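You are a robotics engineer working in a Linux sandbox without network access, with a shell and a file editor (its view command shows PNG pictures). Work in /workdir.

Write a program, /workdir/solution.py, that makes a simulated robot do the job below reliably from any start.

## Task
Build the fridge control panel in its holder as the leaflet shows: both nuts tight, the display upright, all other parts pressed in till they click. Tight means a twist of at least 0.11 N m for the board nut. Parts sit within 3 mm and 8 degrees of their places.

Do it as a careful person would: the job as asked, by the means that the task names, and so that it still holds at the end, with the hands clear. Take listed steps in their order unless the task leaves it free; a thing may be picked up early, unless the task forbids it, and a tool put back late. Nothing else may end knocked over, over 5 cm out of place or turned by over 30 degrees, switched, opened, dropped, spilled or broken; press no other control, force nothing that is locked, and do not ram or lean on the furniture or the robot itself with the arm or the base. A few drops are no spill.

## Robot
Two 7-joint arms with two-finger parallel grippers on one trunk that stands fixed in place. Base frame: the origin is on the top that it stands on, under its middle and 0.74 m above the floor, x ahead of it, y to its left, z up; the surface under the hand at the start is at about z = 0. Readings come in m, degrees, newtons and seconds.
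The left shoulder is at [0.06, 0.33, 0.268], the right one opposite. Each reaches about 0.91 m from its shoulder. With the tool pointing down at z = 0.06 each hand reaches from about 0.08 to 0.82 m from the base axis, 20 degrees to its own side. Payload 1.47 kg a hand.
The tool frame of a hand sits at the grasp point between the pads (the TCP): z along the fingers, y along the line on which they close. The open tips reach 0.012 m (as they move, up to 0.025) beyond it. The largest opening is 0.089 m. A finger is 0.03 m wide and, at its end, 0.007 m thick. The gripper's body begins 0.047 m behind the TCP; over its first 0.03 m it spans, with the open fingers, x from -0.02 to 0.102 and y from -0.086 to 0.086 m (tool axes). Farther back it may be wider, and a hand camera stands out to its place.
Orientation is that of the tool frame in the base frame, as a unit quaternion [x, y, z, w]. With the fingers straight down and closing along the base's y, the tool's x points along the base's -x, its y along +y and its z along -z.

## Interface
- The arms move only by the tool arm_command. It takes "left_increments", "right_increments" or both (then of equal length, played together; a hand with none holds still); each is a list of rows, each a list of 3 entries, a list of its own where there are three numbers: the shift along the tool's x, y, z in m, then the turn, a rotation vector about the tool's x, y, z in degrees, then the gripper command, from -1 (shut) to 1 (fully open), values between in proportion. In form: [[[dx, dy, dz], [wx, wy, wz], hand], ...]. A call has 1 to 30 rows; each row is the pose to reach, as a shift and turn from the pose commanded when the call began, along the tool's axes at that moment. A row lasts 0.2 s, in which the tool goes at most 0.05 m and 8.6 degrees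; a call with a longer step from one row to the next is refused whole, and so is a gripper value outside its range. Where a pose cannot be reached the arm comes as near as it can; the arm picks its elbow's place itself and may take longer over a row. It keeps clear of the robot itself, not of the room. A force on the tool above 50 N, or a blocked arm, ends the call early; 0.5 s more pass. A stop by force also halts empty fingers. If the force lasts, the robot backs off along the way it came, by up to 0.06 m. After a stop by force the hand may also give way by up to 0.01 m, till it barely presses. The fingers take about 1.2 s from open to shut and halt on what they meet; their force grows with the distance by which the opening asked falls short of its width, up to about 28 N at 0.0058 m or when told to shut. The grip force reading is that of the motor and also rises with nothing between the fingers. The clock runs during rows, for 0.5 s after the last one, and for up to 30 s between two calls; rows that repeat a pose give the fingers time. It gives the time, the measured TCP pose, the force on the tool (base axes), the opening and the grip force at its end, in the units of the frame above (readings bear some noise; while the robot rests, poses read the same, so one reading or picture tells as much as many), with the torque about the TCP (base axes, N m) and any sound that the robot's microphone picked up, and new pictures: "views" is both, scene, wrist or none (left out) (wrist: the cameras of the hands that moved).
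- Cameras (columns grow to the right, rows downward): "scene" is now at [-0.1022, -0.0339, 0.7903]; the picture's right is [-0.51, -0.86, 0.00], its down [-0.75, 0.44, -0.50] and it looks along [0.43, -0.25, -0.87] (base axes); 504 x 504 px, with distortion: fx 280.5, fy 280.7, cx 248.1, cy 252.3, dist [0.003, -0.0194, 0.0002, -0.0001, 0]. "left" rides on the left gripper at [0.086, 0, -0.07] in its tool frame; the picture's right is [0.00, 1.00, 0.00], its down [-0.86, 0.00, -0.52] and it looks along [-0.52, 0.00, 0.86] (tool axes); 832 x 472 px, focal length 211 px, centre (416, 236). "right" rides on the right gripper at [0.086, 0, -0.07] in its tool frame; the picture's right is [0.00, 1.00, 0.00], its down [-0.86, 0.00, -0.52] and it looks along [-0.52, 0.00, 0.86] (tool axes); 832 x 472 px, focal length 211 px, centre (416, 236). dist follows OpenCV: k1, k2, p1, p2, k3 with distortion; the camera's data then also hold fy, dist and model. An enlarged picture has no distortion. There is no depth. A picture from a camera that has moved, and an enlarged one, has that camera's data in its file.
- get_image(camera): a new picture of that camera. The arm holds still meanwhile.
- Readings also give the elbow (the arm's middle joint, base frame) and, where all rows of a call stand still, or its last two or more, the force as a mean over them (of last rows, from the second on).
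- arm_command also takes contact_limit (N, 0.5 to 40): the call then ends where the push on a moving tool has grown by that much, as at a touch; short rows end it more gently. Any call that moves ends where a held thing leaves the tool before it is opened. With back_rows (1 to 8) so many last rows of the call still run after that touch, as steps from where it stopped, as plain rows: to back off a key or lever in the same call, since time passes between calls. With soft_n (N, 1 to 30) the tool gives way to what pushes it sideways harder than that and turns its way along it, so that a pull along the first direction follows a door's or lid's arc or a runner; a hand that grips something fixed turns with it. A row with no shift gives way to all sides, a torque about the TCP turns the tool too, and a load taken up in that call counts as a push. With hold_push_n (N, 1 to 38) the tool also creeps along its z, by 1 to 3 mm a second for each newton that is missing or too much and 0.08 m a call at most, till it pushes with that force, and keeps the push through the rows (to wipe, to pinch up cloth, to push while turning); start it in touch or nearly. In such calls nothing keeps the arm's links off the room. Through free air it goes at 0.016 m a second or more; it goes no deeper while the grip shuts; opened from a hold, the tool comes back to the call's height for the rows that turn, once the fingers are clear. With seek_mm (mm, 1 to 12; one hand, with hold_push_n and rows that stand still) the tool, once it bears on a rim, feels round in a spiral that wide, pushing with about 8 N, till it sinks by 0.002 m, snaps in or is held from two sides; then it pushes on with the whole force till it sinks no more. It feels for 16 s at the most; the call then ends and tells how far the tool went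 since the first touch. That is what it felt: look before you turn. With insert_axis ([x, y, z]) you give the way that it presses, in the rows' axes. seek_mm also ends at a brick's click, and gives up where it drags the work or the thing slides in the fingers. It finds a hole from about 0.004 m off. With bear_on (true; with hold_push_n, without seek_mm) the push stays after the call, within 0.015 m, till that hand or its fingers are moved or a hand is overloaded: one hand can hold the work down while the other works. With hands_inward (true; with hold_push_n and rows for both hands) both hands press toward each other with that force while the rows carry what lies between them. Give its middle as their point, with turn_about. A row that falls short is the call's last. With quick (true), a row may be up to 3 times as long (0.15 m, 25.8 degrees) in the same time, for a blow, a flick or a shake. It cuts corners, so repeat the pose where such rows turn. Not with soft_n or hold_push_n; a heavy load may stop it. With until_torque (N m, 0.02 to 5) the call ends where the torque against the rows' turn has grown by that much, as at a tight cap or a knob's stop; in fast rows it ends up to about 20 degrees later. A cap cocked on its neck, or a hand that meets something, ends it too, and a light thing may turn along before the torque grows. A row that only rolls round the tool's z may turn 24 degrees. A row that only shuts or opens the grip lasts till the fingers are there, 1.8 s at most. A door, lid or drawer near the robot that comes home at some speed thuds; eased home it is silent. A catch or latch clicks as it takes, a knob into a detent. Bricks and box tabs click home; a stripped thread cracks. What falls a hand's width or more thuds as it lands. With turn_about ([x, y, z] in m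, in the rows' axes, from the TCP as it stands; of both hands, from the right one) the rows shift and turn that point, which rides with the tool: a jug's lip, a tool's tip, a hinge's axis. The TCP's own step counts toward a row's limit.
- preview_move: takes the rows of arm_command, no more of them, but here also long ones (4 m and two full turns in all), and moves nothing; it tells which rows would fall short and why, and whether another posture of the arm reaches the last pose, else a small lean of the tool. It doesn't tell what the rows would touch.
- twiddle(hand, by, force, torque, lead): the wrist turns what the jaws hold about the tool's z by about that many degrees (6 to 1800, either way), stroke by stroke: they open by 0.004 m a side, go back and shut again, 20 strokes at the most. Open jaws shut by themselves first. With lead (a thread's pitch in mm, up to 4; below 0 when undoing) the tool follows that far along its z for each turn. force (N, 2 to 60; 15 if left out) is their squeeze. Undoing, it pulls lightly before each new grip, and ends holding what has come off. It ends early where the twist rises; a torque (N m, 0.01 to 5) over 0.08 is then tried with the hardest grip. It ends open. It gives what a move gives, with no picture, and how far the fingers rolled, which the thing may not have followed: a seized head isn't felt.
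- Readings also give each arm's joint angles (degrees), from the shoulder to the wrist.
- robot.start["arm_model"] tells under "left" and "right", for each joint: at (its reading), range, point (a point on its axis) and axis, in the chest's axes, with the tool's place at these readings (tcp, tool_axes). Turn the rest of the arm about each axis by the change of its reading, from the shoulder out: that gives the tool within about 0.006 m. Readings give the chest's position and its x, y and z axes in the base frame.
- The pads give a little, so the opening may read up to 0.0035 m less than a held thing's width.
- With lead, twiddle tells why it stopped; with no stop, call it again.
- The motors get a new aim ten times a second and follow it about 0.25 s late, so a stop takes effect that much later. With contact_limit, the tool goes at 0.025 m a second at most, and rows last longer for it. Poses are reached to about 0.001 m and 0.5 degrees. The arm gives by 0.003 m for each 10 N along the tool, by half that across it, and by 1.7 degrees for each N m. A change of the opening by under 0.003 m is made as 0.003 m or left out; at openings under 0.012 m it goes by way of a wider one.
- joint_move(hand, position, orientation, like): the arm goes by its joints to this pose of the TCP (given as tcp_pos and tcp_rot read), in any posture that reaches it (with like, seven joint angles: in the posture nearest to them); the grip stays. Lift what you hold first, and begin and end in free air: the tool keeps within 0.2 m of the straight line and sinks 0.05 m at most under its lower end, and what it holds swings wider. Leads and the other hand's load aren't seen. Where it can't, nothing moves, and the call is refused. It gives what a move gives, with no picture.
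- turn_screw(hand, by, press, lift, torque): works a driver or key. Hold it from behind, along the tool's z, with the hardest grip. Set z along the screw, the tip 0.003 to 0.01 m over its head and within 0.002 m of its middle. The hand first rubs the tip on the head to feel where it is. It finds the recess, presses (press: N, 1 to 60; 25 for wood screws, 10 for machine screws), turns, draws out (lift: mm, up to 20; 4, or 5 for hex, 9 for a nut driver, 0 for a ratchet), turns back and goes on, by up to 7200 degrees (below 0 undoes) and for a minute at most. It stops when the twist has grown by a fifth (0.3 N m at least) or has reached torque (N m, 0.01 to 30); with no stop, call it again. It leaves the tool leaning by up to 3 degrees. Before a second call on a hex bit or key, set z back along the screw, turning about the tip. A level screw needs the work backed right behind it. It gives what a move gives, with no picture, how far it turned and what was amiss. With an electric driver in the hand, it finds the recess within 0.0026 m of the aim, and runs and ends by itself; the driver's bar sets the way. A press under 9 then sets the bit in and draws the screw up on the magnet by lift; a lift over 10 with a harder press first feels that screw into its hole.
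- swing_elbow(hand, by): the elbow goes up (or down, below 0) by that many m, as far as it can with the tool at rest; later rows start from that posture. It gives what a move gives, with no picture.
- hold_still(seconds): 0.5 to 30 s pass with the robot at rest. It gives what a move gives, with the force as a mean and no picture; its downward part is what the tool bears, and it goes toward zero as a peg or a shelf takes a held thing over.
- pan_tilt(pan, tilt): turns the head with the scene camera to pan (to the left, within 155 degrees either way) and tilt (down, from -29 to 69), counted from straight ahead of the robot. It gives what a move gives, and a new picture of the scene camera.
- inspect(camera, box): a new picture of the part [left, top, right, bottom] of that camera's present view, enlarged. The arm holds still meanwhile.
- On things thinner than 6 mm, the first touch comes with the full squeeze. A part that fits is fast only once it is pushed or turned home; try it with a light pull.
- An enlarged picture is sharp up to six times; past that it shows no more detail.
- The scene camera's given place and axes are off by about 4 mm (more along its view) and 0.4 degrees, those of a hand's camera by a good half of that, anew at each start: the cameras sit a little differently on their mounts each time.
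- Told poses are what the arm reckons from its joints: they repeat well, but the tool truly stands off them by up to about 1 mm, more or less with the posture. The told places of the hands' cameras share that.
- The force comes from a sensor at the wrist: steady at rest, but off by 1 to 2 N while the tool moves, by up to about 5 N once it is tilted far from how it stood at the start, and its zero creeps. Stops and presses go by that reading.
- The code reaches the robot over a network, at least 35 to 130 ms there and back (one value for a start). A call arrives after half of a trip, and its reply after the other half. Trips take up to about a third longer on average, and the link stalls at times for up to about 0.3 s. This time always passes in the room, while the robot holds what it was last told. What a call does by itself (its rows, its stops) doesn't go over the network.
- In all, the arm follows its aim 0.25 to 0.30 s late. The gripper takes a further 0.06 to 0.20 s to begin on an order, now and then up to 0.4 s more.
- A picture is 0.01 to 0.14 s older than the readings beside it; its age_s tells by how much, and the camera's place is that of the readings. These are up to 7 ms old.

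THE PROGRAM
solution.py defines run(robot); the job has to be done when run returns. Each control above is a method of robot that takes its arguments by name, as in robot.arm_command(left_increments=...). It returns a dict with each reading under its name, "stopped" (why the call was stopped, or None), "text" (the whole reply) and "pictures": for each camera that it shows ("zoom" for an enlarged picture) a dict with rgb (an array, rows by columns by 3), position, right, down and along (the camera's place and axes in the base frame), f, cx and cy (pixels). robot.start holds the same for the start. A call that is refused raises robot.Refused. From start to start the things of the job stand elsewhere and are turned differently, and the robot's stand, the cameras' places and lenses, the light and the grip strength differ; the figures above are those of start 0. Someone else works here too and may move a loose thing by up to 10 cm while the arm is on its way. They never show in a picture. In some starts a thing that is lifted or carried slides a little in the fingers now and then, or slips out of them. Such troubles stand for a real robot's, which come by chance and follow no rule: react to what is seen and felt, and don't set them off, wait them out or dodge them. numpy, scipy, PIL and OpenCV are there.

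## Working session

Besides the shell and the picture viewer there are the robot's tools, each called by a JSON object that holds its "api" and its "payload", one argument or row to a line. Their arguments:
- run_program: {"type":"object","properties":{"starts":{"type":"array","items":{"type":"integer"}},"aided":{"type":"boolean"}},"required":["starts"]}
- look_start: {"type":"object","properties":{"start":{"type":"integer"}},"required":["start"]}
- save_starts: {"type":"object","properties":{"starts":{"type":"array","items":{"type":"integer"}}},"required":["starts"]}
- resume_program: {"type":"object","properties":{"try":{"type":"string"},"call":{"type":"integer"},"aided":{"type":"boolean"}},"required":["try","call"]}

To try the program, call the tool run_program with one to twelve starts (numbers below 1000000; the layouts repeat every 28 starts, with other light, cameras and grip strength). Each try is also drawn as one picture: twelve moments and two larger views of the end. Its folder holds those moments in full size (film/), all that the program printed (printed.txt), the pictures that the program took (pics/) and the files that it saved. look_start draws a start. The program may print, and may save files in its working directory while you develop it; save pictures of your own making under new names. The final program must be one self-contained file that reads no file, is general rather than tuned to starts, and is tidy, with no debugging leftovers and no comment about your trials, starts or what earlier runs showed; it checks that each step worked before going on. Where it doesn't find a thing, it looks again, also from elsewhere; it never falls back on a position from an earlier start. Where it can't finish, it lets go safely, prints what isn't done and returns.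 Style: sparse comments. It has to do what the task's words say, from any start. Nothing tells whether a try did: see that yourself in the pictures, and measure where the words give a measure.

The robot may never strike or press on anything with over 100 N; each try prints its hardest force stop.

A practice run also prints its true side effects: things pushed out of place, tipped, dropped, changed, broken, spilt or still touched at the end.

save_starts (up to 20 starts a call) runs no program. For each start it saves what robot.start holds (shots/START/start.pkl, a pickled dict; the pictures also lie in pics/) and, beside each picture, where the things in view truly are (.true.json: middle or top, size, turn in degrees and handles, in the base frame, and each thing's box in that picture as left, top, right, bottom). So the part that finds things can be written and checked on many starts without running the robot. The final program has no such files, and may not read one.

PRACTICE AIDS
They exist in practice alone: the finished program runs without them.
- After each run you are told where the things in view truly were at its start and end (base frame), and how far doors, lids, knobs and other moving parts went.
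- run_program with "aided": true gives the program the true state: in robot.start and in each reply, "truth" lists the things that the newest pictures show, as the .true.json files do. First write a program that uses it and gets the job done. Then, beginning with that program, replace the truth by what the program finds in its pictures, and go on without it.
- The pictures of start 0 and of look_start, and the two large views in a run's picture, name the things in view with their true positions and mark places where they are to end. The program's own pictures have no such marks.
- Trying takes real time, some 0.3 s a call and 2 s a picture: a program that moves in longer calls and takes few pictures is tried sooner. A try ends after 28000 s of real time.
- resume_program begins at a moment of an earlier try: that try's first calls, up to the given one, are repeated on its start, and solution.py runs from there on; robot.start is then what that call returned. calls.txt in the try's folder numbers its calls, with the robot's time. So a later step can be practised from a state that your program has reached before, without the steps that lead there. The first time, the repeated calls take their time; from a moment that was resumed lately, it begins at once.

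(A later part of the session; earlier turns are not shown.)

```bash
cd /workdir && cat src/10_fit*
```

```text
# ---------------------------------------------------------------- edge models and their fit to pictures

BRIGHT = np.array([1, 1, 1]) / 3
RED = np.array([1, -0.5, -0.5])
GREEN = np.array([-0.5, 1, -0.5])
BLUE = np.array([-0.7, -0.3, 1])
YELLOW = np.array([0.5, 0.5, -1])
ORANGE = np.array([1, 0, -1])
ANY = np.zeros(3)


def rectangle(x, y, length, width):
    return np.array([x, y]) + np.array([[-1, -1], [1, -1], [1, 1], [-1, 1]]) * [length / 2, width / 2]


def circle(x, y, diameter, corners=36):
    angle = np.arange(corners) * 2 * np.pi / corners
    return np.array([x, y]) + np.c_[np.cos(angle), np.sin(angle)] * diameter / 2


def side_normals(polygon):
    return np.cross(unit(np.c_[np.roll(polygon, -1, 0) - polygon, np.zeros(len(polygon))]), EZ)


class Shape:
    """Edges and hiding solids of a thing, given in mm.

    Each edge point has a tangent, a direction that points into the thing, the colour that grows
    in that direction, and the normals of the two faces that meet there.
    """

    def __init__(self, spacing=2.0):
        self.spacing = spacing
        self.rows = []
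        self.solids = []

    def line(self, a, b, inward, colour=ANY, faces=(EZ, EZ), outline=False, tag=0):
        a, b = np.asarray(a, float), np.asarray(b, float)
        count = max(1, int(round(np.linalg.norm(b - a) / self.spacing)))
        for share in (np.arange(count) + 0.5) / count:
            self.rows.append(np.r_[(a + share * (b - a)) * MM, unit(b - a), inward, colour, *faces, outline, tag])
        return self

    def patch(self, polygon, z, colour=ANY, tag=0):
        """A flat mark; its corners run counter-clockwise."""
        for a, b in zip(polygon, np.roll(polygon, -1, 0)):
            self.line(np.r_[a, z], np.r_[b, z], np.cross(EZ, unit(np.r_[b - a, 0])), colour, tag=tag)
        return self

    def solid(self, polygon, low, high, bevel=0.0):
        out = side_normals(polygon)
        offsets = np.r_[(out[:, :2] * polygon).sum(1), high, -low] - bevel
        self.solids.append((np.vstack([out, EZ, -EZ]), offsets * MM))
        return self

    def prism(self, polygon, low, high, colour=ANY, foot=True, creases=False, bevel=0.0, tag=0):
        """A convex upright solid: its outline in its colour, and its inner edges if asked."""
        out = side_normals(polygon)
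        for a, b, side, before in zip(polygon, np.roll(polygon, -1, 0), out, np.roll(out, 1, 0)):
            corner = (side + before) * (1 - side @ before)
            edges = [(np.r_[a, high], np.r_[b, high], EZ, side + EZ), (np.r_[a, low], np.r_[a, high], before, corner),
                     (np.r_[a, low], np.r_[b, low], -EZ, side - EZ)]
            for start, end, face, outward in edges[:2 + foot]:
                self.line(start - bevel * outward, end - bevel * outward, -side - face, colour, (side, face),
                          not (creases and face is EZ), tag)
        return self.solid(polygon, low, high, bevel)

    def socket(self, inner, outer, low, high, tag=0):
        """A pale rim."""
        self.patch(outer, high, ANY, tag).patch(inner, high, -BRIGHT, tag)
        step = max(1, len(inner) // 8)
        for k in range(0, len(inner), step):
            self.solid(np.array([inner[k - step], outer[k - step], outer[k], inner[k]]), low, high)
        return self

    def add(self, other, pose=Pose()):
        for row in other.rows:
            vectors = row[:18].reshape(6, 3) @ pose.R.T
            self.rows.append(np.r_[vectors[0] + pose.p, *vectors[1:3], row[9:12], *vectors[4:], row[18:]])
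        self.solids += [(normals @ pose.R.T, offsets + normals @ pose.R.T @ pose.p) for normals, offsets in other.solids]
        return self

    def done(self):
        rows = np.array(self.rows)
        self.points, self.tangents, self.inward, self.colour, self.face_a, self.face_b = np.split(rows[:, :18], 6, 1)
        self.outline, self.tag = rows[:, 18] > 0, rows[:, 19].astype(int)
        return self

    def hides(self, eye, points, slack=0.6 * MM):
        hidden = np.zeros(len(points), bool)
        rays = points - eye
        end = 1 - slack / np.linalg.norm(rays, axis=1)
        for normals, offsets in self.solids:
            rate = rays @ normals.T
            rate[np.abs(rate) < 1e-12] = 1e-12
            at = (offsets - 0.15 * MM - normals @ eye) / rate
            enter = np.where(rate < 0, at, 0).max(1)
            leave = np.where(rate > 0, at, 1).min(1)
            hidden |= enter < np.minimum(leave, end)
        return hidden

    def seen_from(self, eye):
        """Indices of the edge points in sight, and their colours."""
        rays = eye - self.points
        a, b = (rays * self.face_a).sum(1) > 0, (rays * self.face_b).sum(1) > 0
        index = np.flatnonzero((a != b) | (a & b & ~self.outline))
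        index = index[~self.hides(eye, self.points[index])]
        crease = (a & b & (self.face_a != self.face_b).any(1))[index]
        return index, np.where(crease[:, None], 0, self.colour[index])


class Balls:
    """Balls that hide what lies behind them."""

    def __init__(self, balls):
        self.balls = balls

    def hides(self, eye, points):
        length = np.linalg.norm(points - eye, axis=1)
        rays, hidden = (points - eye) / length[:, None], np.zeros(len(points), bool)
        for centre, radius in zip(self.balls[:, :3] - eye, self.balls[:, 3]):
            along = rays @ centre
            hidden |= (centre @ centre - along ** 2 < radius ** 2) & (along > 0) & (along < length)
        return hidden


def camera_pose(picture):
    axes = np.c_[picture['right'], picture['down'], picture['along']]
    return Pose(picture['position'], Rotation.from_matrix(axes).as_matrix())


class View:
    """A picture with the corrected pose of its camera, and the shapes that hide parts of it."""

    def __init__(self, picture, mount=np.zeros(6), tint=np.ones(3), tool=None, screens=()):
        self.told = camera_pose(picture)
        self.camera = self.mounted(mount)
        self.f = picture['f']
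        self.centre = np.array([picture['cx'], picture['cy']]) - 0.5
        self.tool, self.screens = tool, list(screens)
        self.rgb = picture['rgb']
        self.size = np.array(self.rgb.shape[1::-1])
        self.image = cv2.GaussianBlur((self.rgb / tint).astype(np.float32), (0, 0), 0.8)

    def mounted(self, mount):
        return self.told @ Pose().nudged(mount[:6])

    def behind(self, screens):
        view = copy.copy(self)
        view.screens = self.screens + list(screens)
        return view

    def project(self, points, camera=None):
        camera = camera or self.camera
        local = (np.asarray(points) - camera.p) @ camera.R
        return self.centre + self.f * local[..., :2] / np.maximum(local[..., 2:], 1e-4)

    def shows(self, points, border=3):
        points = np.asarray(points)
        pixels = self.project(points)
        seen = ((pixels > border) & (pixels < self.size - border)).all(-1)
        for shape, pose in self.screens:
            back = pose.inv()
            seen[seen] = ~shape.hides(back(self.camera.p), back(points[seen]))
        return seen

    def sample(self, pixels):
        flat = np.asarray(pixels, np.float32).reshape(len(pixels), -1, 2)
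        values = cv2.remap(self.image, flat, None, cv2.INTER_LINEAR, borderMode=cv2.BORDER_REPLICATE)
        return values.reshape(*np.shape(pixels)[:-1], 3)


def grey_tint(pixels):
    """The colour cast, from pixels of which most are grey."""
    shares = (pixels + 1) / (pixels + 1).mean(1, keepdims=True)
    tint = np.median(shares, 0)
    for width in (0.1, 0.05, 0.03):
        weight = np.exp(-((shares - tint) ** 2).sum(1) / width ** 2) + 1e-12
        tint = weight @ shares / weight.sum()
    return tint


class Sighting:
    """The edge points of one shape in one view, and the picture's contrast across each of them."""

    def __init__(self, view, shape, place, x, reach):
        self.view, self.place = view, place
        pose, camera = place(x, view)
        index, colour = shape.seen_from(pose.inv()(camera.p))
        keep = view.shows(pose(shape.points[index]))
        self.index, colour = index[keep], colour[keep]
        self.points, self.tag = shape.points[self.index], shape.tag[self.index]
        self.origin = self.pixels(x)
        along = unit(view.project(pose(self.points + 0.2 * MM * shape.tangents[self.index]), camera) - self.origin + 1e-9)
        inward = view.project(pose(self.points + 0.2 * MM * shape.inward[self.index]), camera) - self.origin
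        self.normal = along[:, ::-1] * [1, -1]
        self.normal *= np.where((self.normal * inward).sum(1) < 0, -1, 1)[:, None]
        self.pixel = np.maximum((pose(self.points) - camera.p) @ camera.R[:, 2], 0.02) / view.f
        self.steps = int(np.clip(reach / self.pixel.min(), 2, 90)) + 3 if len(self.index) else 3
        self.contrast = np.zeros((len(self.index), 2 * self.steps - 1))
        if len(self.index):
            self.contrast = self.profile(along, colour, shape.spacing * MM)

    def profile(self, along, colour, spacing):
        across = np.arange(-self.steps, self.steps + 1)[:, None, None] * self.normal[:, None, None]
        width = np.clip(0.4 * spacing / self.pixel, 0.7, 4)[:, None] * np.linspace(-1, 1, 5)
        spots = self.origin[:, None, None] + across + (width[..., None] * along[:, None])[:, None]
        values = self.view.sample(spots).mean(2)
        level = cv2.blur(values.mean(2), (9, 1))[:, 1:-1] + 25
        slope = (values[:, 2:] - values[:, :-2]) / level[..., None]
        signed = (slope * colour[:, None]).sum(2)
        return np.where(colour.any(1)[:, None], np.maximum(signed, 0), np.sqrt((slope ** 2).mean(2)))

    def pixels(self, x):
        pose, camera = self.place(x, self.view)
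        return self.view.project(pose(self.points), camera)

    def offsets(self, x):
        return ((self.pixels(x) - self.origin) * self.normal).sum(1)

    def slopes(self, x):
        here = self.offsets(x)
        return np.array([self.offsets(x + step) - here for step in np.eye(len(x)) * 1e-5]).T / 1e-5

    def support(self, offsets, blur):
        votes = self.contrast / (self.contrast + 0.06)
        votes = cv2.GaussianBlur(votes.astype(np.float32), (0, 1), blur, sigmaY=1e-3)
        column = np.clip(np.rint(offsets).astype(int) + self.steps - 1, 0, votes.shape[1] - 1)
        return votes[np.arange(len(votes)), column].sum(-1)

    def peaks(self, reach):
        """Offset of the nearest clear edge from each point, and a weight for it."""
        at = np.arange(self.contrast.shape[1]) - self.steps + 1
        c = self.contrast
        top = np.pad((c[:, 1:-1] >= c[:, :-2]) & (c[:, 1:-1] > c[:, 2:]), ((0, 0), (1, 1)))
        width = np.maximum(reach / self.pixel, 1.5)[:, None]
        best = np.clip((top * c * np.exp(-(at / width) ** 2)).argmax(1), 1, len(at) - 2)
        rows = np.arange(len(c))
        left, middle, right = c[rows, best - 1], c[rows, best], c[rows, best + 1]
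        shift = np.clip(0.5 * (left - right) / np.minimum(left - 2 * middle + right, -1e-6), -0.5, 0.5)
        return at[best] + shift, top[rows, best] * middle ** 2 / (middle ** 2 + 0.04 ** 2)


@dataclass
class Fit:
    x: np.ndarray
    score: float
    count: int
    sightings: list
    hits: list

    def share(self, tag):
        """How well the edges with a tag fit; middling if they are out of sight."""
        hits = np.concatenate([hit[s.tag == tag] for s, hit in zip(self.sightings, self.hits)] + [[]])
        return hits.mean() if len(hits) else 0.6


def fit_edges(items, x, spread, search=None, reach=(1.2 * MM, 0.7 * MM, 0.5 * MM)):
    """Fits parameters x so that shapes lie on the edges of pictures.

    items: (view, shape, place), where place(x, view) gives the poses of shape and camera.
    spread: how far each parameter may be off. search: (span, step) of each, for a first grid search.
    """
    prior = np.array(x, float)
    x = prior.copy()

    def sight(far):
        return [s for s in (Sighting(*item, x, far) for item in items) if len(s.index)]

    if search is not None:
        axes = [np.linspace(-span, span, 2 * int(round(span / step)) + 1) for span, step in search]
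        grid = np.array(list(itertools.product(*axes)))
        votes = np.zeros(len(grid))
        for probe, item in ((Sighting(*item, x, 0), item) for item in items):
            if len(probe.index):
                slopes = probe.slopes(x)
                far = (np.abs(slopes) @ [span for span, _ in search] * probe.pixel).max()
                blur = max(0.35 * np.median(np.abs(slopes) @ [step * (span > 0) for span, step in search]), 0.6)
                sighting = Sighting(*item, x, far)
                for part in np.array_split(np.arange(len(grid)), len(grid) // 1500 + 1):
                    votes[part] += sighting.support(grid[part] @ slopes.T, blur)
        x = x + grid[np.argmax(votes * (1 - 0.02 * ((grid / spread) ** 2).mean(1)))]
    sightings, hits = [], []
    for far in reach:
        sightings = sight(far)
        if not sightings:
            return Fit(x, 0.0, 0, [], [])
        found, strength = (np.concatenate(v) for v in zip(*(s.peaks(far) for s in sightings)))
        pixel = np.concatenate([s.pixel for s in sightings])
        noise = np.maximum(0.3 * far / pixel, 0.6)
        slopes = np.vstack([s.slopes(x) for s in sightings])
        step = np.zeros(len(x))
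        for _ in range(6):
            miss = found - slopes @ step
            weight = 0.3 * strength / (noise ** 2 + miss ** 2) * noise ** 2 / (noise ** 2 + 0.25 * miss ** 2)
            normal = slopes.T @ (weight[:, None] * slopes) + np.diag(1 / np.square(spread))
            step = np.linalg.solve(normal, slopes.T @ (weight * found) + (prior - x) / np.square(spread))
        x = x + step
        hit = strength * (np.abs(found - slopes @ step) < np.maximum(0.45 * MM / pixel, 1.2))
        hits = np.split(hit, np.cumsum([len(s.index) for s in sightings])[:-1])
    return Fit(x, float(hit.mean()), len(hit), sightings, hits)


FLAT = (0, 1, 5)
LEVEL = (0, 1, 2, 5)
FREE = (0, 1, 2, 3, 4, 5)


def fit_pose(views, shape, pose, free=FLAT, spread=(0.01, 0.01, 0.2), search=None, frame=None, **more):
    """Fits a pose, which moves along and about the free axes of a frame (the base, if none)."""
    frame = frame or Pose()
    local = frame.inv() @ pose

    def posed(x):
        step = np.zeros(6)
        step[list(free)] = x
        return frame @ local.nudged(step)

    items = [(view, shape, lambda x, view: (posed(x), view.camera)) for view in views]
    fit = fit_edges(items, np.zeros(len(free)), np.array(spread), search, **more)
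    return posed(fit.x), fit
```

```bash
cd /workdir && cat dev/spy.py dev/e30.py dev/logwrap.py dev/smoke.py dev/p1.py; cat dev/build.sh dev/pall.sh dev/tr.sh dev/ed.py
```

```text
# ---- dev trace
import sys as _sys, time as _time
np.set_printoptions(precision=1,suppress=True,linewidth=200)
_TR=open('trace.txt','w'); _S={'b':None,'truth':[],'n':0,'t':0}
_NAMES={'holder':'panel back plate','board':'circuit board','cover':'panel cover','display':'number display','nut':'board nut','orange cap':'orange key cap','blue cap':'blue key cap','green cap':'green key cap'}
def _say(*a): print(f"{_S['n']:4d} t{_S['t']:.0f}",*a,file=_TR,flush=True)
def _truth(kind,pose):
    ts=[t for t in _S['truth'] if t['name']==_NAMES.get(kind.name,kind.name)]
    if not ts: return ''
    c=pose((0,0,.013 if kind is BOARD else kind.height/2)); t=min(ts,key=lambda t:np.linalg.norm(c-t['centre']))
    ey=wrap(np.degrees(pose.yaw)-t['yaw'],360/kind.turns) if kind.turns and 'yaw' in t else 0
    return f" TRUE err{(c-t['centre'])*1e3} yaw{ey:.1f} tilt{t.get('tilt')} z{t.get('foot_top_z')}"
_call=Link.call
def _c(s,name,**k):
    _S['n']+=1
    if _S['n']>_S.get('calls',1400) or _S['t']>_S.get('secs',2600): raise SystemError('dev budget')
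    try: r=_call(s,name,**k)
    except Refusal as e: _say('REFUSED',str(e)[:300]); raise
    _S['t']=r.get('time',_S['t'])
    if r.get('truth'): _S['truth']=r['truth']
    if r.get('stopped') and 'as was asked' not in r['stopped'] and 'torque grew' not in r['stopped']: _say('STOP',name,r['stopped'][:200])
    if r.get('heard'): _say('HEARD',r['heard'])
    for l in r.get('text','').split('\n'):
        if any(w in l for w in ('leant','fell short','falls short','bumped','touched','slid','slip')): _say('TEXT',l[:200])
    return r
Link.call=_c
_fp=fit_pose
def fit_pose(views,shape,pose,*a,**k):
    p,f=_fp(views,shape,pose,*a,**k); who=_sys._getframe(1).f_code.co_name
    if who in ('measure_plate','measure_hold','aim'):
        kind=[q for q in (BOARD,COVER,FUSE,DISPLAY,RELAY,BUZZER,NUT,*CAPS) if q.shape is shape]; d=pose.step_to(p)
        _say('  fit',who,kind[0].name if kind else 'pin/plate',f's{f.score:.2f} n{f.count} d{d[:3]@Pose.flat(0,0,0,pose.yaw).R*1e3} r{np.degrees(d[3:]@Pose.flat(0,0,0,pose.yaw).R)}',_truth(kind[0],p) if kind else '')
    return p,f
def _wrap(cls,name,show):
    f=getattr(cls,name)
    def g(s,*a,**k):
        try: r=f(s,*a,**k)
        except Exception as e:
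            if not getattr(e,'_said',0): e._said=1; _say('RAISE',name,type(e).__name__,e)
            raise
        if show: _say(name,show(s,r,*a))
        return r
    setattr(cls,name,g)
_bf=best_fit
def _form(k): return ('','/lying','/inverted')[FORMS[k.name].index(k)] if k.name in FORMS else ''
def best_fit(views,guesses,slack):
    kind,p,f=_bf(views,guesses,slack); who=_sys._getframe(1).f_code.co_name
    if who!='find': _say('  best',who,kind.name+_form(kind),f's{f.score:.2f} m{f.share(MARK):.2f} n{f.count} d{(p.p-guesses[0][1].p)*1e3} tilt{np.degrees(p.tilt):.1f}',_truth(kind,p))
    return kind,p,f
_rf=refine
def refine(views,kind,pose,slack):
    p,f=_rf(views,kind,pose,slack)
    if _sys._getframe(1).f_code.co_name=='confirm': _say('  refine',kind.name,f's{f.score:.2f} n{f.count} d{(p.p-pose.p)*1e3} tilt{np.degrees(p.tilt):.1f}',_truth(kind,p))
    return p,f
_wrap(Bench,'survey',lambda s,r:' '.join(f"{t.kind.name}{t.pose.p*1e3 if t.pose else None}" for t in s.things)+f' wall{s.wall:.3f} leaflet{s.leaflet.p*1e3}')
_wrap(Bench,'search',lambda s,r,t,*a:f'{t.kind.name}{_form(t.kind)} {t.pose.p*1e3}'+_truth(t.kind,t.pose))
_wrap(Handler,'take',lambda s,r,t,*a:f'== {t.kind.name} {s.active.side} o{s.active.opening*1e3:.1f} lean{180-np.degrees(s.active.tool.tilt):.0f} q{np.degrees(s.active.joints).round()}')
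_wrap(Handler,'put_down',lambda s,r,*a:'')
_wrap(Handler,'recover',None)
_wrap(Builder,'touch',lambda s,r,*a:f'{r*1e3:.1f}')
_wrap(Builder,'push',lambda s,r,*a:f"{r} {a}")
_wrap(Builder,'screw',lambda s,r,*a:f"{r}")
_wrap(Builder,'fit',None)
_wrap(Handler,'stand_up',lambda s,r,*a:'')
_wrap(Handler,'tip_over',lambda s,r,t:_form(t.kind))
_wrap(Builder,'build',None)
_wrap(Arm,'sink',lambda s,r,*a:f"{r*1e3:.1f} of {a[0]*1e3:.0f} F{s.reading('contact_force')}")
_st=Builder.stroke
def _stroke(s,end,pace,torque,*a):
    sweep=SWEEP; r=_st(s,end,pace,torque,*a); b=_S.get('turn',0); _S['turn']=b+sweep; m=s.active.reading('moment')[2]; z=''
    if _S['truth'] and (r or pace<5 or b//1000!=(b+sweep)//1000):
        s.active.look(s.active.tool(NUT.corners(.02))); z=min((t for t in _S['truth'] if t['name']=='board nut'),key=lambda t:np.linalg.norm(s.active.tool.p-t['centre']),default={}); z=(z.get('foot_top_z'),z.get('tilt'),z.get('yaw'))
    if r or pace<5 or z: _say('stroke',pace,torque,r,'sum',_S['turn'],'Mz',m,z)
    return r
Builder.stroke=_stroke
_sc=Builder.screw
def _screw(s,*a): _S['turn']=0; return _sc(s,*a)
Builder.screw=_screw


import os
_S['calls'],_S['secs']=2600,4800
_rng=np.random.default_rng(5); _dropped=set(); _bring=Handler.bring
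def _drop(s,targets,near):
    arm,th=s.active,s.held
    if _S.get('mode')=='drop' and th not in _dropped:
        _dropped.add(th); d=(s.seats[th].pose.p-th.pose.p)*[1,1,0]; d=arm.tool.R.T@(unit(d)*.014+EZ*.004); o=th.width+.008
        arm.command([(d*k,0*EZ,0 if k<2 else o) for k in (1,2,3)]); arm.set_grip(0); _say('DROPPED',th.kind.name)
        s.check_hold()
    return _bring(s,targets,near)
Handler.bring=_drop
def _tilt(th):
    return min(_S['truth'],key=lambda t:np.linalg.norm(th.pose.p-t['centre']))['tilt']
def _build(B):
    B.prepare(); n=int(os.getcwd().split('start')[-1])
    todo={16:[B.nuts[0],B.relay],20:[B.buzzer,B.caps[0]]}.get(n)
    if not todo:
        _S['mode']='drop'
        for th in B.seats: B.install(th)
        return
    B.install(B.board)
    for th in todo:
        F=FORMS[th.kind.name]
        if th in B.caps: B.install(B.cover)
        for _ in range(4):
            try:
                B.recover()
                if not th.pose: B.search(th,B.last_seen.get(th))
                if th.kind is F[0]: th.kind=F[2]
                th.strayed=True; B.tip_over(th); B.examine(th); _say('EXP tilt',_tilt(th))
                if _tilt(th)>170: break
            except Trouble as e: _say('EXP',e)
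        th.kind=F[0]; _say('EXP install',th.kind.name)
        B.install(th)
Builder.build=_build
class Logged:
    def __init__(s,robot):
        s._r=robot; s.start=robot.start; s.Refused=robot.Refused; s.log=[('start',{},s._strip(robot.start))]
    def _strip(s,r):
        o={k:v for k,v in r.items() if k!='pictures'}
        o['pictures']={c:{a:b for a,b in p.items() if a!='rgb'} for c,p in (r.get('pictures') or {}).items()}
        return o
    def __getattr__(s,n):
        f=getattr(s._r,n)
        def g(**kw):
            try: r=f(**kw)
            except s.Refused as e:
                s.log.append((n,kw,{'refused':str(e)})); raise
            s.log.append((n,kw,s._strip(r))); return r
        return g
_run=run
def run(robot):
    import pickle
    L=Logged(robot)
    try: _run(L)
    finally: pickle.dump(L.log,open('log.pkl','wb'))
# offline smoke test: ideal kinematic robot, vision replaced by identity fits; exercises the control flow
from p1 import *
import p1, common
G=common.__dict__
def mock(s):
    B=world(s); L=B.link; st={'snap':0}
    def put(arm,q):
        p,Rm=(v[0] for v in arm.chain.tcp(q[None])); L.readings.update({arm.side+'_tcp_pos':p,arm.side+'_tcp_rot':Rotation.from_matrix(Rm).as_quat(),arm.side+'_joint angles':np.degrees(q)})
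    def call(name,**k):
        if name=='arm_command':
            arm=B.left if 'left_increments' in k else B.right; rows=k[arm.side+'_increments']; t=arm.tool; q=arm.joints[None]
            for sh,dg,g in rows:
                e=t@Pose(sh,turn(np.radians(dg))); q=arm.chain.reach(q,e.p[None],e.R[None])[0]
            put(arm,q[0]); o=(g+1)/2*FULL_OPENING; L.readings[arm.side+'_opening']=o if o>0 else st.get('w',0)
            if 'hold_push_n' in k: L.sounds.append('snap')
            return {'stopped':'torque' if 'until_torque' in k else None}
        raise SystemError(name)
    L.call=call
    class V:
        def __init__(v,arm): v.tool=arm.tool
        def behind(v,x): return v
    for a in (B.left,B.right): a.look=lambda pts,a=a:V(a)
    G['fit_pose']=lambda views,shape,pose,*a,**k:(pose,Fit(np.zeros(3),.9,1,[],[]))
    G['find']=lambda views,forms,low,high,level=0:([(t.kind,t.pose) for t in B.things if t.kind in forms and t.strayed][0],.9)
    take=B.take
    def tk(th,way): st['w']=th.width; return take(th,way)
    B.take=tk
    return B
for s in map(int,sys.argv[1:]):
    B=mock(s); B.use(B.right); t0=time.time()
    for th in B.seats:
        if not th.pose: th.pose=B.seats[th].pose; th.fitted=True; continue
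        if th is B.buzzer:
            th.strayed=True; B.stand_up(th,True)
        B.install(th)
    B.withdraw(); print(s,'done',round(time.time()-t0))
# offline planner test: which tier does each part need, per layout
from common import *
from truth import layout
import time
from d1 import NAMES
class R: pass
def world(s):
    r=R(); r.start=pickle.load(open(f'/workdir/shots/{s}/start.pkl','rb')); B=Builder(r); T=layout(s); used=[]
    for th in B.things:
        ts=[t for t in T if t['name']==NAMES.get(th.kind.name,th.kind.name) and not any(t is u for u in used)]
        if not ts: print(s,'no',th.kind.name); continue
        t=ts[0]; used.append(t); z=0 if th.kind not in (BOARD,FUSE) else (.012 if th.kind is FUSE else max(t['centre'][2]-.013,0))
        th.pose=Pose.flat(*t['centre'][:2],z,np.radians(t['yaw']))
    t=[t for t in T if t['name']=='leaflet'][0]; B.leaflet=Pose.flat(*t['centre'][:2],0,np.radians(t['yaw']))@Pose((0,-.095,0))
    B.wall=B.holder.pose.p[1]-.35; B.furnish()
    B.clutter=Clutter.__new__(Clutter); B.clutter.low=np.zeros(2); B.clutter.gaps=np.ones((2,2))
    def put(arm,q,opening=None):
        p,Rm=(v[0] for v in arm.chain.tcp(q[None])); B.link.readings.update({arm.side+'_tcp_pos':p,arm.side+'_tcp_rot':Rotation.from_matrix(Rm).as_quat(),arm.side+'_joint angles':np.degrees(q)}); B.n+=1
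    B.n=0
    for a in (B.left,B.right):
        a.swing=lambda q,a=a:put(a,q)
    return B
if __name__=='__main__':
  for s in map(int,sys.argv[1:]):
    B=world(s); B.use(B.right); out=[]; t0=time.time()
    for th,seat in B.seats.items():
        if not th.pose: th.pose=seat.pose; th.fitted=True; continue
        kind=th.kind; tag='NONE'
        for arm,leans,th.grip in itertools.product((B.right,B.left),STANCES[kind is FUSE:],kind.grips):
            direct=kind.long or kind is FUSE or (arm is B.right and leans==STANCES[0]); B.use(arm)
            ways=B.ways(th,[(h,*x) for h in (0,180) for x in leans],[seat.pose] if direct else B.stages(th))
            if ways:
                w=ways[0]; B.link.readings[arm.side+'_opening']=th.width+SPARE; B.n=0
                try:
                    w=ways[B.travel(arm,B.space(arm,air=.005),[w.first for w in ways])]; n1=B.n; B.n=0
                    B.held,B.hold=th,w.grasp.inv(); B.link.readings[arm.side+'_opening']=th.width
                    B.bring([seat.pose] if direct else B.stages(th),w.last); B.held=None
                    tag=('' if arm is B.right else 'LEFT')+('' if leans==STANCES[kind is FUSE] else f'L{STANCES.index(leans)}')+('f' if abs(w.first[4])>1.6 else '')+('F' if abs(w.last[4])>1.6 else '')+('' if th.grip==kind.grips[0] else f'G{th.grip[1]}')+f':{n1}+{B.n}'
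                except Trouble as e: tag='ERR '+str(e); B.held=None
                break
        out.append(f'{kind.name[:4]}{tag}'); th.pose=seat.pose; th.fitted=True
    print(s,round(time.time()-t0),' '.join(out),flush=True)
#!/bin/bash
# build.sh [extra dev files...] : solution.py = src + extras
cd /workdir; cat src/*.py "$@" > solution.py; python -m py_compile solution.py
cd /workdir; (python dev/p1.py 0 2 4 6 8 10 12 14 16 18 20 22 24 26 > /tmp/pa.txt 2>&1 &  python dev/p1.py 1 3 5 7 9 11 13 15 17 19 21 23 25 27 > /tmp/pb.txt 2>&1; wait); cat /tmp/pa.txt /tmp/pb.txt | sed -E 's/ [a-z]+:[0-9]+\+[0-9]+//g' | grep -v " no " | grep " "
#!/bin/bash
# tr.sh run from to
awk -v a=$2 -v b=$3 '$1>=a && $1<=b' /workdir/runs/$1/trace.txt | grep -v "fit aim\|stroke" | sed -E 's/ TRUE err/ e/; s/ tilt0.0//; s/ +/ /g; s/ m0.60//; s/ t[0-9]+ / /' | cut -c1-${4:-150}
def sub(f,a,b,n=1):
    f='/workdir/'+f; s=open(f).read(); assert s.count(a)>=1,(f,a); open(f,'w').write(s.replace(a,b) if n==0 else s.replace(a,b,n))
def between(f,a,b,new):
    f='/workdir/'+f; s=open(f).read(); i=s.index(a); j=s.index(b,i+1) if b else len(s); open(f,'w').write(s[:i]+new+s[j:])
```

```bash
cd /workdir && ls runs | grep 028; for s in 1 4 8 9 22; do echo "== $s"; grep -n "DROPPED\|RAISE" runs/028_start$s/trace.txt | cut -c1-140 | head -30; done; cat src/12_shapes.py | sed -n 1,111p
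```

```text
028_start1
028_start20
028_start22
028_start4
028_start8
028_start9
== 1
6:  45 t71 DROPPED board
7:  45 t71 RAISE fit Trouble the board is not in the fingers
17:  80 t122 RAISE fit Trouble the board is not in the fingers
20:  97 t149 RAISE fit Trouble the back plate is not in sight
22: 102 t153 RAISE fit Trouble the back plate is not in sight
24: 106 t156 RAISE fit Trouble the back plate is not in sight
26: 110 t160 RAISE fit Trouble the back plate is not in sight
28: 116 t165 RAISE fit Trouble the back plate is not in sight
30: 121 t169 RAISE fit Trouble the back plate is not in sight
32: 127 t174 RAISE fit Trouble the back plate is not in sight
34: 131 t178 RAISE fit Trouble the back plate is not in sight
36: 135 t181 RAISE fit Trouble the back plate is not in sight
38: 142 t187 RAISE fit Trouble the back plate is not in sight
40: 148 t192 RAISE fit Trouble the back plate is not in sight
42: 154 t198 RAISE fit Trouble the back plate is not in sight
== 4
6:  47 t76 DROPPED board
7:  47 t76 RAISE fit Trouble the board is not in the fingers
19:  98 t162 RAISE take Trouble the nut is not where it was seen
25: 120 t196 DROPPED nut
26: 120 t196 RAISE fit Trouble the nut is not in the fingers
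56: 327 t538 DROPPED nut
57: 327 t538 RAISE fit Trouble the nut is not in the fingers
59: 335 t553 RAISE stand_up Trouble the nut is not where it was seen
61: 366 t673 RAISE stand_up Trouble the nut is not where it was seen
63: 398 t802 RAISE stand_up Trouble the nut is not where it was seen
65: 430 t936 RAISE stand_up Trouble the nut is not where it was seen
67: 462 t1066 RAISE stand_up Trouble the nut is not where it was seen
69: 494 t1181 RAISE stand_up Trouble the nut is not where it was seen
71: 526 t1304 RAISE stand_up Trouble the nut is not where it was seen
73: 558 t1425 RAISE stand_up Trouble the nut is not where it was seen
75: 590 t1545 RAISE stand_up Trouble the nut is not where it was seen
77: 622 t1673 RAISE stand_up Trouble the nut is not where it was seen
79: 654 t1799 RAISE stand_up Trouble the nut is not where it was seen
81: 686 t1921 RAISE stand_up Trouble the nut is not where it was seen
83: 718 t2041 RAISE stand_up Trouble the nut is not where it was seen
== 8
6:  45 t70 DROPPED board
7:  45 t70 RAISE fit Trouble the board is not in the fingers
9:  58 t97 RAISE fit Trouble the board is out of reach
10:  60 t99 RAISE fit Trouble the board is out of reach
11:  62 t101 RAISE fit Trouble the board is out of reach
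12:  64 t102 RAISE fit Trouble the board is out of reach
13:  66 t104 RAISE fit Trouble the board is out of reach
14:  68 t106 RAISE fit Trouble the board is out of reach
15:  70 t108 RAISE fit Trouble the board is out of reach
16:  72 t109 RAISE fit Trouble the board is out of reach
17:  74 t111 RAISE fit Trouble the board is out of reach
18:  76 t113 RAISE fit Trouble the board is out of reach
19:  78 t115 RAISE fit Trouble the board is out of reach
20:  80 t116 RAISE fit Trouble the board is out of reach
21:  82 t118 RAISE fit Trouble the board is out of reach
== 9
4:  37 t53 RAISE take Trouble the board is not where it was seen
10:  68 t101 DROPPED board
11:  68 t101 RAISE fit Trouble the board is not in the fingers
24: 122 t186 DROPPED nut
25: 122 t186 RAISE fit Trouble the nut is not in the fingers
54: 339 t580 DROPPED nut
55: 339 t580 RAISE fit Trouble the nut is not in the fingers
84: 539 t932 DROPPED fuse
85: 539 t932 RAISE fit Trouble the fuse is not in the fingers
87: 548 t949 RAISE stand_up Trouble the fuse is not where it was seen
91: 557 t962 RAISE take Trouble the fuse needs another grip
93: 563 t975 RAISE fit Trouble the fuse is out of reach
95: 570 t984 RAISE fit Trouble the fuse is out of reach
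97: 577 t994 RAISE fit Trouble the fuse is out of reach
99: 584 t1004 RAISE fit Trouble the fuse is out of reach
101: 591 t1015 RAISE fit Trouble the fuse is out of reach
103: 598 t1024 RAISE fit Trouble the fuse is out of reach
105: 605 t1034 RAISE fit Trouble the fuse is out of reach
107: 612 t1043 RAISE fit Trouble the fuse is out of reach
109: 619 t1052 RAISE fit Trouble the fuse is out of reach
111: 626 t1062 RAISE fit Trouble the fuse is out of reach
113: 633 t1071 RAISE fit Trouble the fuse is out of reach
== 22
6:  46 t71 DROPPED board
7:  46 t71 RAISE fit Trouble the board is not in the fingers
20: 103 t161 DROPPED nut
21: 103 t161 RAISE put_down Trouble the nut is not in the fingers
26: 128 t198 RAISE take Trouble the fingers do not get round the nut
30: 142 t220 RAISE take Trouble the fingers do not get round the nut
37: 159 t244 RAISE fit NoWay there is no free way for the right arm
62: 349 t588 DROPPED nut
63: 349 t588 RAISE fit Trouble the nut is not in the fingers
87: 538 t920 DROPPED fuse
88: 538 t920 RAISE fit Trouble the fuse is not in the fingers
93: 554 t946 RAISE take Trouble the fuse is not where it was seen
98: 572 t977 RAISE take Trouble the fuse is not where it was seen
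100: 580 t991 RAISE stand_up Trouble the fuse is not where it was seen
103: 590 t1008 RAISE fit Trouble the fuse is out of reach
105: 597 t1020 RAISE fit Trouble the fuse is out of reach
107: 601 t1023 RAISE fit Trouble the fuse is out of reach
109: 608 t1035 RAISE fit Trouble the fuse is out of reach
111: 615 t1046 RAISE fit Trouble the fuse is out of reach
112: 618 t1048 RAISE stand_up Trouble the fuse is not where it was seen
114: 625 t1059 RAISE stand_up Trouble the fuse is not where it was seen
117: 634 t1073 RAISE fit Trouble the fuse is out of reach
119: 641 t1081 RAISE fit Trouble the fuse is out of reach
121: 648 t1088 RAISE fit Trouble the fuse is out of reach


# ---------------------------------------------------------------- the things of the job (mm; x along the panel, z = 0 at the foot)

STUDS, KEYS = (-138, 138), (52, 78, 104)
MARK = 1  # tag of the edges that tell one end of a thing from the other


def arrow(tip, base, y):
    return np.array([[tip, y], [base, y - 3.9], [base, y + 3.9]])


def finger_shape(opening):
    """Both fingers in the tool frame."""
    finger = Shape(1.0).prism(rectangle(0, 1.025, 31.55, 2.05), 0.87, 39.2, -BRIGHT, bevel=0.2)
    finger.prism(rectangle(0, 4.43, 30.9, 4.76), 2.8, 40.9, -BRIGHT).prism(rectangle(0, 10.35, 14.5, 7.05), 11.7, 34, -BRIGHT)
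    tips = Pose((0.87 * MM, 0, tip_depth(opening)), turn(EX * np.pi))
    shape = Shape(1.0)
    for side in (0, np.pi):
        shape.add(finger, tips @ Pose(R=turn(EZ * side)) @ Pose((0, opening / 2, 0)))
    return shape.done()


def hand_screen(opening):
    """What the hand hides from its own camera, in the tool frame."""
    gap, tip = opening / 2 / MM, tip_depth(opening) / MM
    links = Shape().solid(np.array([[8, -75], [52, -75], [gap + 20, tip - 32], [gap, tip - 32]]), -13, 13)
    half = Shape().solid(rectangle(0, gap + 3.5, 34, 8.4), tip - 42, tip + 0.3)
    half.solid(rectangle(0, gap + 10, 18, 10), tip - 42, tip - 10).add(links, Pose(R=np.c_[EY, EZ, EX]))
    return Shape().solid(rectangle(0, 0, 80, 110), -150, -50).add(half).add(half, Pose(R=turn(EZ * np.pi)))


def plate_shape():
    shape = Shape(2.5).patch(arrow(-149.6, -134.9, -17.1), 23.3, RED, MARK).solid(rectangle(0, 0, 326, 62), 0, 18)
    for side, stud in zip((-1, 1), STUDS):
        shape.patch(rectangle(0, side * 11, 250, 5.6), 25.6).patch(circle(stud, 0, 17.9, 24), 25.9)
        shape.prism(circle(stud, 0, 5.1, 12), 26, 38, foot=False)
    return shape.done()


def holder_shape():
    return Shape(2.5).socket(rectangle(0, 0, 328.1, 63.8), rectangle(0, 0, 341.4, 76.9), 0, 19.2).add(plate_shape()).done()


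def board_shape():
    shape = Shape().prism(rectangle(0, 0, 300, 42), 0, 2, GREEN).patch(arrow(-149, -134.4, -16.2), 2, RED, MARK)
    for x in (-67, -57, -35.5, -28.5, -4, 28):
        shape.patch(rectangle(x, 0, 2.7, 8.4), 2, RED)
    for x in STUDS:
        shape.patch(circle(x, 0, 6.9, 12), 2, -GREEN)
    shape.socket(rectangle(-62, 0, 21.3, 21.3), rectangle(-62, 0, 26.1, 26.1), 2, 7, MARK)
    shape.socket(circle(-32, 0, 17.2, 24), circle(-32, 0, 23.4, 24), 2, 7, MARK)
    shape.socket(rectangle(12, 0, 49.3, 25.3), rectangle(12, 0, 54.1, 30.1), 2, 7)
    for x in KEYS:
        shape.prism(rectangle(x, 0, 11.5, 11.5), 2, 7, -GREEN).solid(circle(x, 0, 5, 8), 7, 26)
    for x in (-112.7, -83.3):
        shape.prism(rectangle(x, 0, 11, 13.6), 2, 13.3, -GREEN)
    return shape.done()


def fuse_shape():
    tube = Shape(1.0).prism(circle(0, 0, 6.2, 24), -16, 16)
    shape = Shape(1.0).add(tube, Pose((0, 0, 3 * MM), turn(EY * np.pi / 2)))
    for side in (-1, 1):
        shape.line((side * 9.7, -2, 5.7), (side * 9.7, 2, 5.7), -side * EX)
    return shape.done()


def fuse_rest_shape():
    shape = Shape(1.5).prism(rectangle(0, 0, 50, 30), 0, 2.7, RED)
    for x, y in itertools.product((-12, 12), (-7.4, 7.4)):
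        shape.prism(rectangle(x, y, 8, 7), 2.7, 13.8, foot=False, creases=True)
    return shape.done()


def display_shape():
    shape = Shape(1.5).prism(rectangle(0, 0, 47.8, 23.8), 0, 18, -BRIGHT, creases=True, bevel=0.3)
    return shape.patch(rectangle(0, -9.6, 42.6, 2.5), 18, BRIGHT, MARK).done()


def cover_shape():
    shape = Shape(2.5).prism(rectangle(0, 0, 320, 56), 0, 33.8, creases=True)
    shape.patch(rectangle(12, 0, 48.5, 25.5), 33.8, -BRIGHT)
    for x in KEYS:
        shape.patch(circle(x, 0, 17.1, 24), 33.8, -BRIGHT, MARK)
    return shape.done()


def nut_shape():
    return Shape(1.0).prism(circle(0, 0, 20.1), 0, 11, YELLOW, bevel=0.45).patch(circle(0, 0, 4.9, 12), 11, -BRIGHT).done()


def round_shape(diameter, height, colour):
    return Shape(1.0).prism(circle(0, 0, diameter), 0, height, colour, bevel=0.15).done()


def relay_shape():
    return Shape(1.0).prism(rectangle(0, 0, 20, 20), 0, 18, BLUE, creases=True, bevel=0.15).done()


LEAFLET_LEAN = Pose(R=turn(EX * np.radians(62)))


def leaflet_shape():
    """The ruled sheet, which leans back from its foot."""
    sheet = Shape(8.0).patch(rectangle(0, 148.5, 420, 297), 0)
    for x in (-202, -121.5, -40.5, 40.5, 121.5, 202):
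        sheet.line((x, 8, 0), (x, 272, 0), EX)
    for y in (8, 140, 272):
        sheet.line((-202, y, 0), (202, y, 0), EY)
    return Shape(8.0).add(sheet, LEAFLET_LEAN).done()
```

```bash
cd /workdir && cat dev/rp.py dev/f4.py dev/f5.py dev/f6.py dev/common.py; sed -n 1,94p src/20_kinematics.py
```

```text
# replay helper: B,L=replay('019_start2') runs prepare() on the logged replies; view(B,L,k) gives the view of call k
from common import *
class Fake:
    class Refused(Exception): pass
    def __init__(s,L): s.L=L; s.start=L[0][2]; s.k=0
    def __getattr__(s,n):
        def g(**kw):
            if n=='inspect':
                s.k+=1
                while s.L[s.k][0]!='inspect': s.k+=1
                last=[r for _,_,r in s.L[:s.k] if 'right_tcp_pos' in r][-1]
                return {**last,**s.L[s.k][2]}
            j=s.k+1
            while s.L[j][0]!='inspect': j+=1
            return {**[r for _,_,r in s.L[:j] if 'right_tcp_pos' in r][-1],'stopped':None}
        return g
def replay(d):
    f=f'/tmp/rp_{d}.pkl'; L=loadlog('/workdir/runs/'+d)
    for c,p in L[0][2]['pictures'].items():
        if 'rgb' not in p: p['rgb']=np.asarray(Image.open(glob.glob(f'/workdir/runs/{d}/pics/*_{c}.png')[0]).convert('RGB')) if glob.glob(f'/workdir/runs/{d}/pics/*_{c}.png') else np.zeros((472,832,3),np.uint8)
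    B=Builder(Fake(L)); B.go=lambda *a:None
    B.prepare()
    return B,L
def view(B,L,k):
    while L[k][0]!='inspect': k-=1
    B.link.readings.update([r for _,_,r in L[:k] if 'right_tcp_pos' in r][-1])
    return getattr(B,L[k][1]['camera']).view(L[k][2]['pictures']['zoom'])
def truth(L,k,name):
    return [t for t in [r for _,_,r in L[:k+1] if r.get('truth')][-1]['truth'] if t['name']==name]
from rp import *
import re,time
for run in sys.argv[1:]:
    B,L=replay(run)
    for l in open(f'runs/{run}/trace.txt'):
        m=re.match(r' *(\d+) t\d+ +best (examine|sight) ([a-z ]+?)(/\w+)? s(\S+)',l)
        if not m or m[3] in('board','cover') or (m[2]=='sight' and m[3]!='fuse'): continue
        k=int(m[1]); name=m[3]; v=view(B,L,k); nm={'display':'number display','nut':'board nut','orange cap':'orange key cap'}.get(name,name)
        ts=truth(L,k,nm)
        t=min(ts,key=lambda t:np.linalg.norm(v.camera.p-t['centre'])); c=np.array(t['centre']); z=0 if c[2]<.03 else .029
        if name=='fuse' and run=='027_start4' and k>540: c=B.fuse_rest.pose.p; z=.0118
        elif name=='fuse' and c[2]>.01: z=.0118
        F=FORMS[name][:2] if name in FORMS else [FUSE]; f,w=find([v],F,c-.045,c+.045,z)
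        print(k,name[:3],t['tilt'],f and F.index(f[0]),f'{w:.2f}',end=' | ')
    print()
from p1 import *
for s in map(int,sys.argv[1:]):
    B=world(s); B.use(B.right); out=[]; t0=time.time()
    for th in [B.board]+B.nuts+[B.fuse]: th.pose=B.seats[th].pose; th.fitted=True
    for th in (B.buzzer,B.relay,B.display,*B.caps):
        if not th.pose: continue
        F=FORMS[th.kind.name]
        for f in F[1:]:
            th.kind=f; th.grip=f.tipping; hs=B.handy_stages(th); ok=0
            if hs:
                p=th.pose; th.pose=hs[0]; ok=len(B.ways(th,[TIPPING],[(st@quarter_turns(f,1)).shifted(EZ*.012) for st in B.stages(th)])); th.pose=p
            out.append(f'{f.name[:3]}{len(hs)}/{ok}')
        th.kind=F[0]
    print(s,round(time.time()-t0),*out)
from rp import *
import time
def ev(run,a,b,name,thing):
    B,L=replay(run); ks=[k for k in range(a,b+1) if L[k][0]=='inspect' and L[k][1]['box']==L[b][1]['box']]
    vs=[view(B,L,k) for k in ks]; t=truth(L,b,name)[0]; print(run,ks,t['centre'],t['tilt'],t['foot_top_z'])
    kind=BOARD; vs=B.screened(vs,skip=B.things)
    for n in range(2,len(vs)+1):
      for patch,st in candidates(vs[:n],kind,*B.area,0):
        t0=time.time(); p=propped(vs[:n],kind,patch); _,q,fit=best_fit(vs[:n],[(kind,x) for x in lies(kind,p)],5*MM)
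        print(n,patch.p,f'{st:.2f}',p.p,f'{np.degrees(p.tilt):.1f}',q.p,f'{np.degrees(q.tilt):.1f} s{fit.score:.2f} {time.time()-t0:.1f}s'); break
ev('028_start1',81,92,'circuit board',0); ev('028_start8',46,55,'circuit board',0)
import sys,glob,os,pickle,json
sys.path.insert(0,'/workdir/dev')
from logs import *
from PIL import Image
for _f in sorted(glob.glob('/workdir/src/*.py')): exec(compile(open(_f).read(),_f,'exec'),globals())
np.set_printoptions(precision=4,suppress=True,linewidth=200)
def bright(rgb): return (255*(rgb/255.)**0.7).astype(np.uint8)
def draw(fit,view,k=1,im=None):
    if im is None: im=cv2.resize(bright(view.rgb),None,fx=k,fy=k,interpolation=cv2.INTER_CUBIC)
    for s,h in zip(fit.sightings,fit.hits):
        if s.view is view:
            for p,ok in zip(s.pixels(fit.x),h):
                cv2.circle(im,tuple(np.rint(((p+0.5)*k-0.5)*16).astype(int).tolist()),12,(0,255,255) if ok>0.3 else (255,0,0),-1,cv2.LINE_AA,4)
    return im
def tile(ims,cols,out,scale=1):
    w=max(i.shape[1] for i in ims); h=max(i.shape[0] for i in ims)
    S=np.zeros((h*((len(ims)+cols-1)//cols),w*cols,3),np.uint8)
    for k,i in enumerate(ims): S[k//cols*h:k//cols*h+i.shape[0],k%cols*w:k%cols*w+i.shape[1]]=i
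    if scale!=1: S=cv2.resize(S,None,fx=scale,fy=scale,interpolation=cv2.INTER_AREA)
    Image.fromarray(S).save(out)
def ortho(view,pose,z,u0,u1,v0,v1,s=6,grid=10):
    U,V=np.meshgrid(np.arange(u0,u1,1/s),np.arange(v1,v0,-1/s))
    m=view.project(pose(np.stack([U,V,U*0+z],-1)*MM)).astype(np.float32)
    im=bright(cv2.remap(view.rgb,m,None,cv2.INTER_CUBIC))
    if grid:
        for k in range(int(np.ceil(u0/grid)),int(u1/grid)+1):
            x=int(round((k*grid-u0)*s)); cv2.putText(im,str(k*grid),(x+2,12),0,0.4,(255,255,0))
            for j in range(int(np.ceil(v0/grid)),int(v1/grid)+1):
                cv2.circle(im,(x,int(round((v1-j*grid)*s))),1,(255,0,255),-1)
    return im
def loadpic(f):
    j=json.load(open(f.replace('.png','.json'))); j={k:(np.array(v) if isinstance(v,list) else v) for k,v in j.items()}
    j['rgb']=np.asarray(Image.open(f).convert('RGB')); j['file']=f; return j


# ---------------------------------------------------------------- the arms' reach and their clearance

ARM_BALLS = np.array([  # link, centre from the shoulder with all joints at zero, radius
    (0, 0, 0, -.262, .063), (0, 0, 0, -.23, .06), (0, 0, 0, -.185, .056), (0, 0, 0, -.13, .052), (1, 0, 0, -.07, .052), (1, 0, 0, 0, .058),
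    (1, 0, .04, 0, .055), (2, 0, .09, 0, .052), (2, 0, .1, .06, .042), (2, 0, .09, .12, .048), (2, 0, .04, .125, .052),
    (2, 0, 0, .135, .055), (2, 0, 0, .185, .048), (3, 0, 0, .235, .048), (3, 0, 0, .293, .05),
    (3, .0525, 0, .293, .053), (3, .0525, -.04, .293, .05), (4, .0525, -.068, .293, .052), (4, .02, -.072, .345, .046),
    (4, -.025, -.068, .4, .052), (4, -.025, -.035, .405, .05), (4, -.025, 0, .405, .053), (4, -.025, 0, .46, .043),
    (5, -.025, 0, .51, .043), (5, -.025, -.02, .555, .043), (5, -.025, -.05, .595, .037), (5, -.025, -.05, .6355, .045),
    (6, -.025, 0, .6355, .045), (6, -.065, 0, .6355, .046), (6, -.101, 0, .635, .046), (6, -.101, 0, .67, .043)])
HAND_BALLS = np.array([  # in the tool frame
    (0, 0, -.17, .052), (0, 0, -.13, .042), (0, .018, -.095, .036), (0, -.018, -.095, .036), (0, .027, -.065, .024),
    (0, -.027, -.065, .024), (0, 0, -.065, .024), (-.043, 0, -.099, .027), (.091, 0, -.082, .021), (.06, 0, -.102, .012)])
BODY = len(HAND_BALLS) + 6
FEET = np.array([(.07, .33, .062, .066), (.07, -.33, .062, .066)])  # the room that the robot keeps round the arms' feet


def tip_depth(opening):
    """How far the finger tips reach beyond the TCP."""
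    return np.sqrt(0.055 ** 2 - ((opening - 0.018) / 2) ** 2) - 0.0299


def hand_balls(opening):
    """The hand's body, which makes up the first BODY balls, and its fingers."""
    knuckle = [(0, .011, -.046, .013), (0, .022, -.057, .013), (0, .03, -.068, .013)]
    finger = [(x, .0035, -z, .0035) for x in (-.0115, -.0033, .005, .0132) for z in (.0035, .009)]
    finger += [(x, .0055, -z, .0055) for x in (-.0095, .001, .0112) for z in (.016, .024, .032)]
    parts = [np.array(part) + [0, opening / 2, tip_depth(opening), 0] for part in (knuckle, finger)]
    return np.vstack([HAND_BALLS] + [part * [1, side, 1, 1] for part in parts for side in (1, -1)])


def retreat(position, rotation):
    """The way back from tool poses for each unit of height: straight up, but along the fingers by the foot of an arm."""
    near = np.linalg.norm(position[..., None, :2] - FEET[:, :2], axis=-1).min(-1, keepdims=True) < 0.13
    return EZ - near * rotation[..., 2] * [1, 1, 0]


def tool_down(yaw, lean=(0, 0)):
    """Fingers down and closing along the heading yaw + 90 degrees; the camera lies toward yaw.

    lean: by how much the wrist leans toward the base's x and y, in radians.
    """
    return turn([-lean[1], lean[0], 0]) @ turn(EZ * yaw) @ np.diag([1.0, -1, -1])


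class Chain:
    """Kinematics of one arm, for many postures at once."""

    def __init__(self, start, side):
        model = start['arm_model'][side]
        chest = Pose(start['chest position'], np.array(start['chest axes']).T)
        self.points, self.axes = chest(model['point']), unit(np.array(model['axis']) @ chest.R.T)
        self.tool = chest @ Pose(model['tcp'], Rotation.from_matrix(np.array(model['tool_axes']).T).as_matrix())
        self.limits = np.radians(model['range']).T + [[0.04], [-0.04]]
        self.limits[1, 3] += 0.03
        self.zero = np.radians(model['at'])
        R, p = (v[0] for v in self.links(np.zeros((1, 7))))
        self.shoulder = self.points[1]
        self.link = ARM_BALLS[:, 0].astype(int)
        self.centres = np.einsum('nji,nj->ni', R[self.link], self.shoulder + ARM_BALLS[:, 1:4] - p[self.link])

    def links(self, q):
        turns = turn(((q - self.zero)[..., None] * self.axes).reshape(-1, 3)).reshape(len(q), 7, 3, 3)
        R, p = np.empty((len(q), 8, 3, 3)), np.zeros((len(q), 8, 3))
        R[:, 0] = np.eye(3)
        for j, point in enumerate(self.points):
            R[:, j + 1] = R[:, j] @ turns[:, j]
            p[:, j + 1] = p[:, j] + R[:, j] @ point - R[:, j + 1] @ point
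        return R, p

    def tcp(self, q):
        R, p = self.links(q)
        return R[:, 7] @ self.tool.p + p[:, 7], R[:, 7] @ self.tool.R

    def balls(self, q):
        R, p = self.links(q)
        centres = np.einsum('knij,nj->kni', R[:, self.link], self.centres) + p[:, self.link]
        return np.concatenate([centres, np.broadcast_to(ARM_BALLS[:, 4:], (len(q), len(self.link), 1))], 2)

    def reach(self, q, position, rotation, rounds=4):
        """Postures near q for the tool poses, what they miss by, and the way in which the elbow is free."""
        for count in range(rounds + 1):
            R, p = self.links(q)
            tcp = R[:, 7] @ self.tool.p + p[:, 7]
            miss = np.c_[position - tcp, 0.3 * turn_vector(rotation @ (R[:, 7] @ self.tool.R).transpose(0, 2, 1))]
            axes = np.einsum('knij,nj->kni', R[:, :7], self.axes)
            points = np.einsum('knij,nj->kni', R[:, :7], self.points) + p[:, :7]
            rates = np.concatenate([np.cross(axes, tcp[:, None] - points), 0.3 * axes], 2)
            if count == rounds:
                return q, np.linalg.norm(miss, axis=1), np.linalg.svd(rates)[0][:, :, 6]
            step = (rates @ np.linalg.solve(rates.transpose(0, 2, 1) @ rates + 2e-5 * np.eye(6), miss[..., None]))[..., 0]
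            q = np.clip(q + step * 0.5 / np.maximum(np.abs(step).max(1, keepdims=True), 0.5), *self.limits)
```

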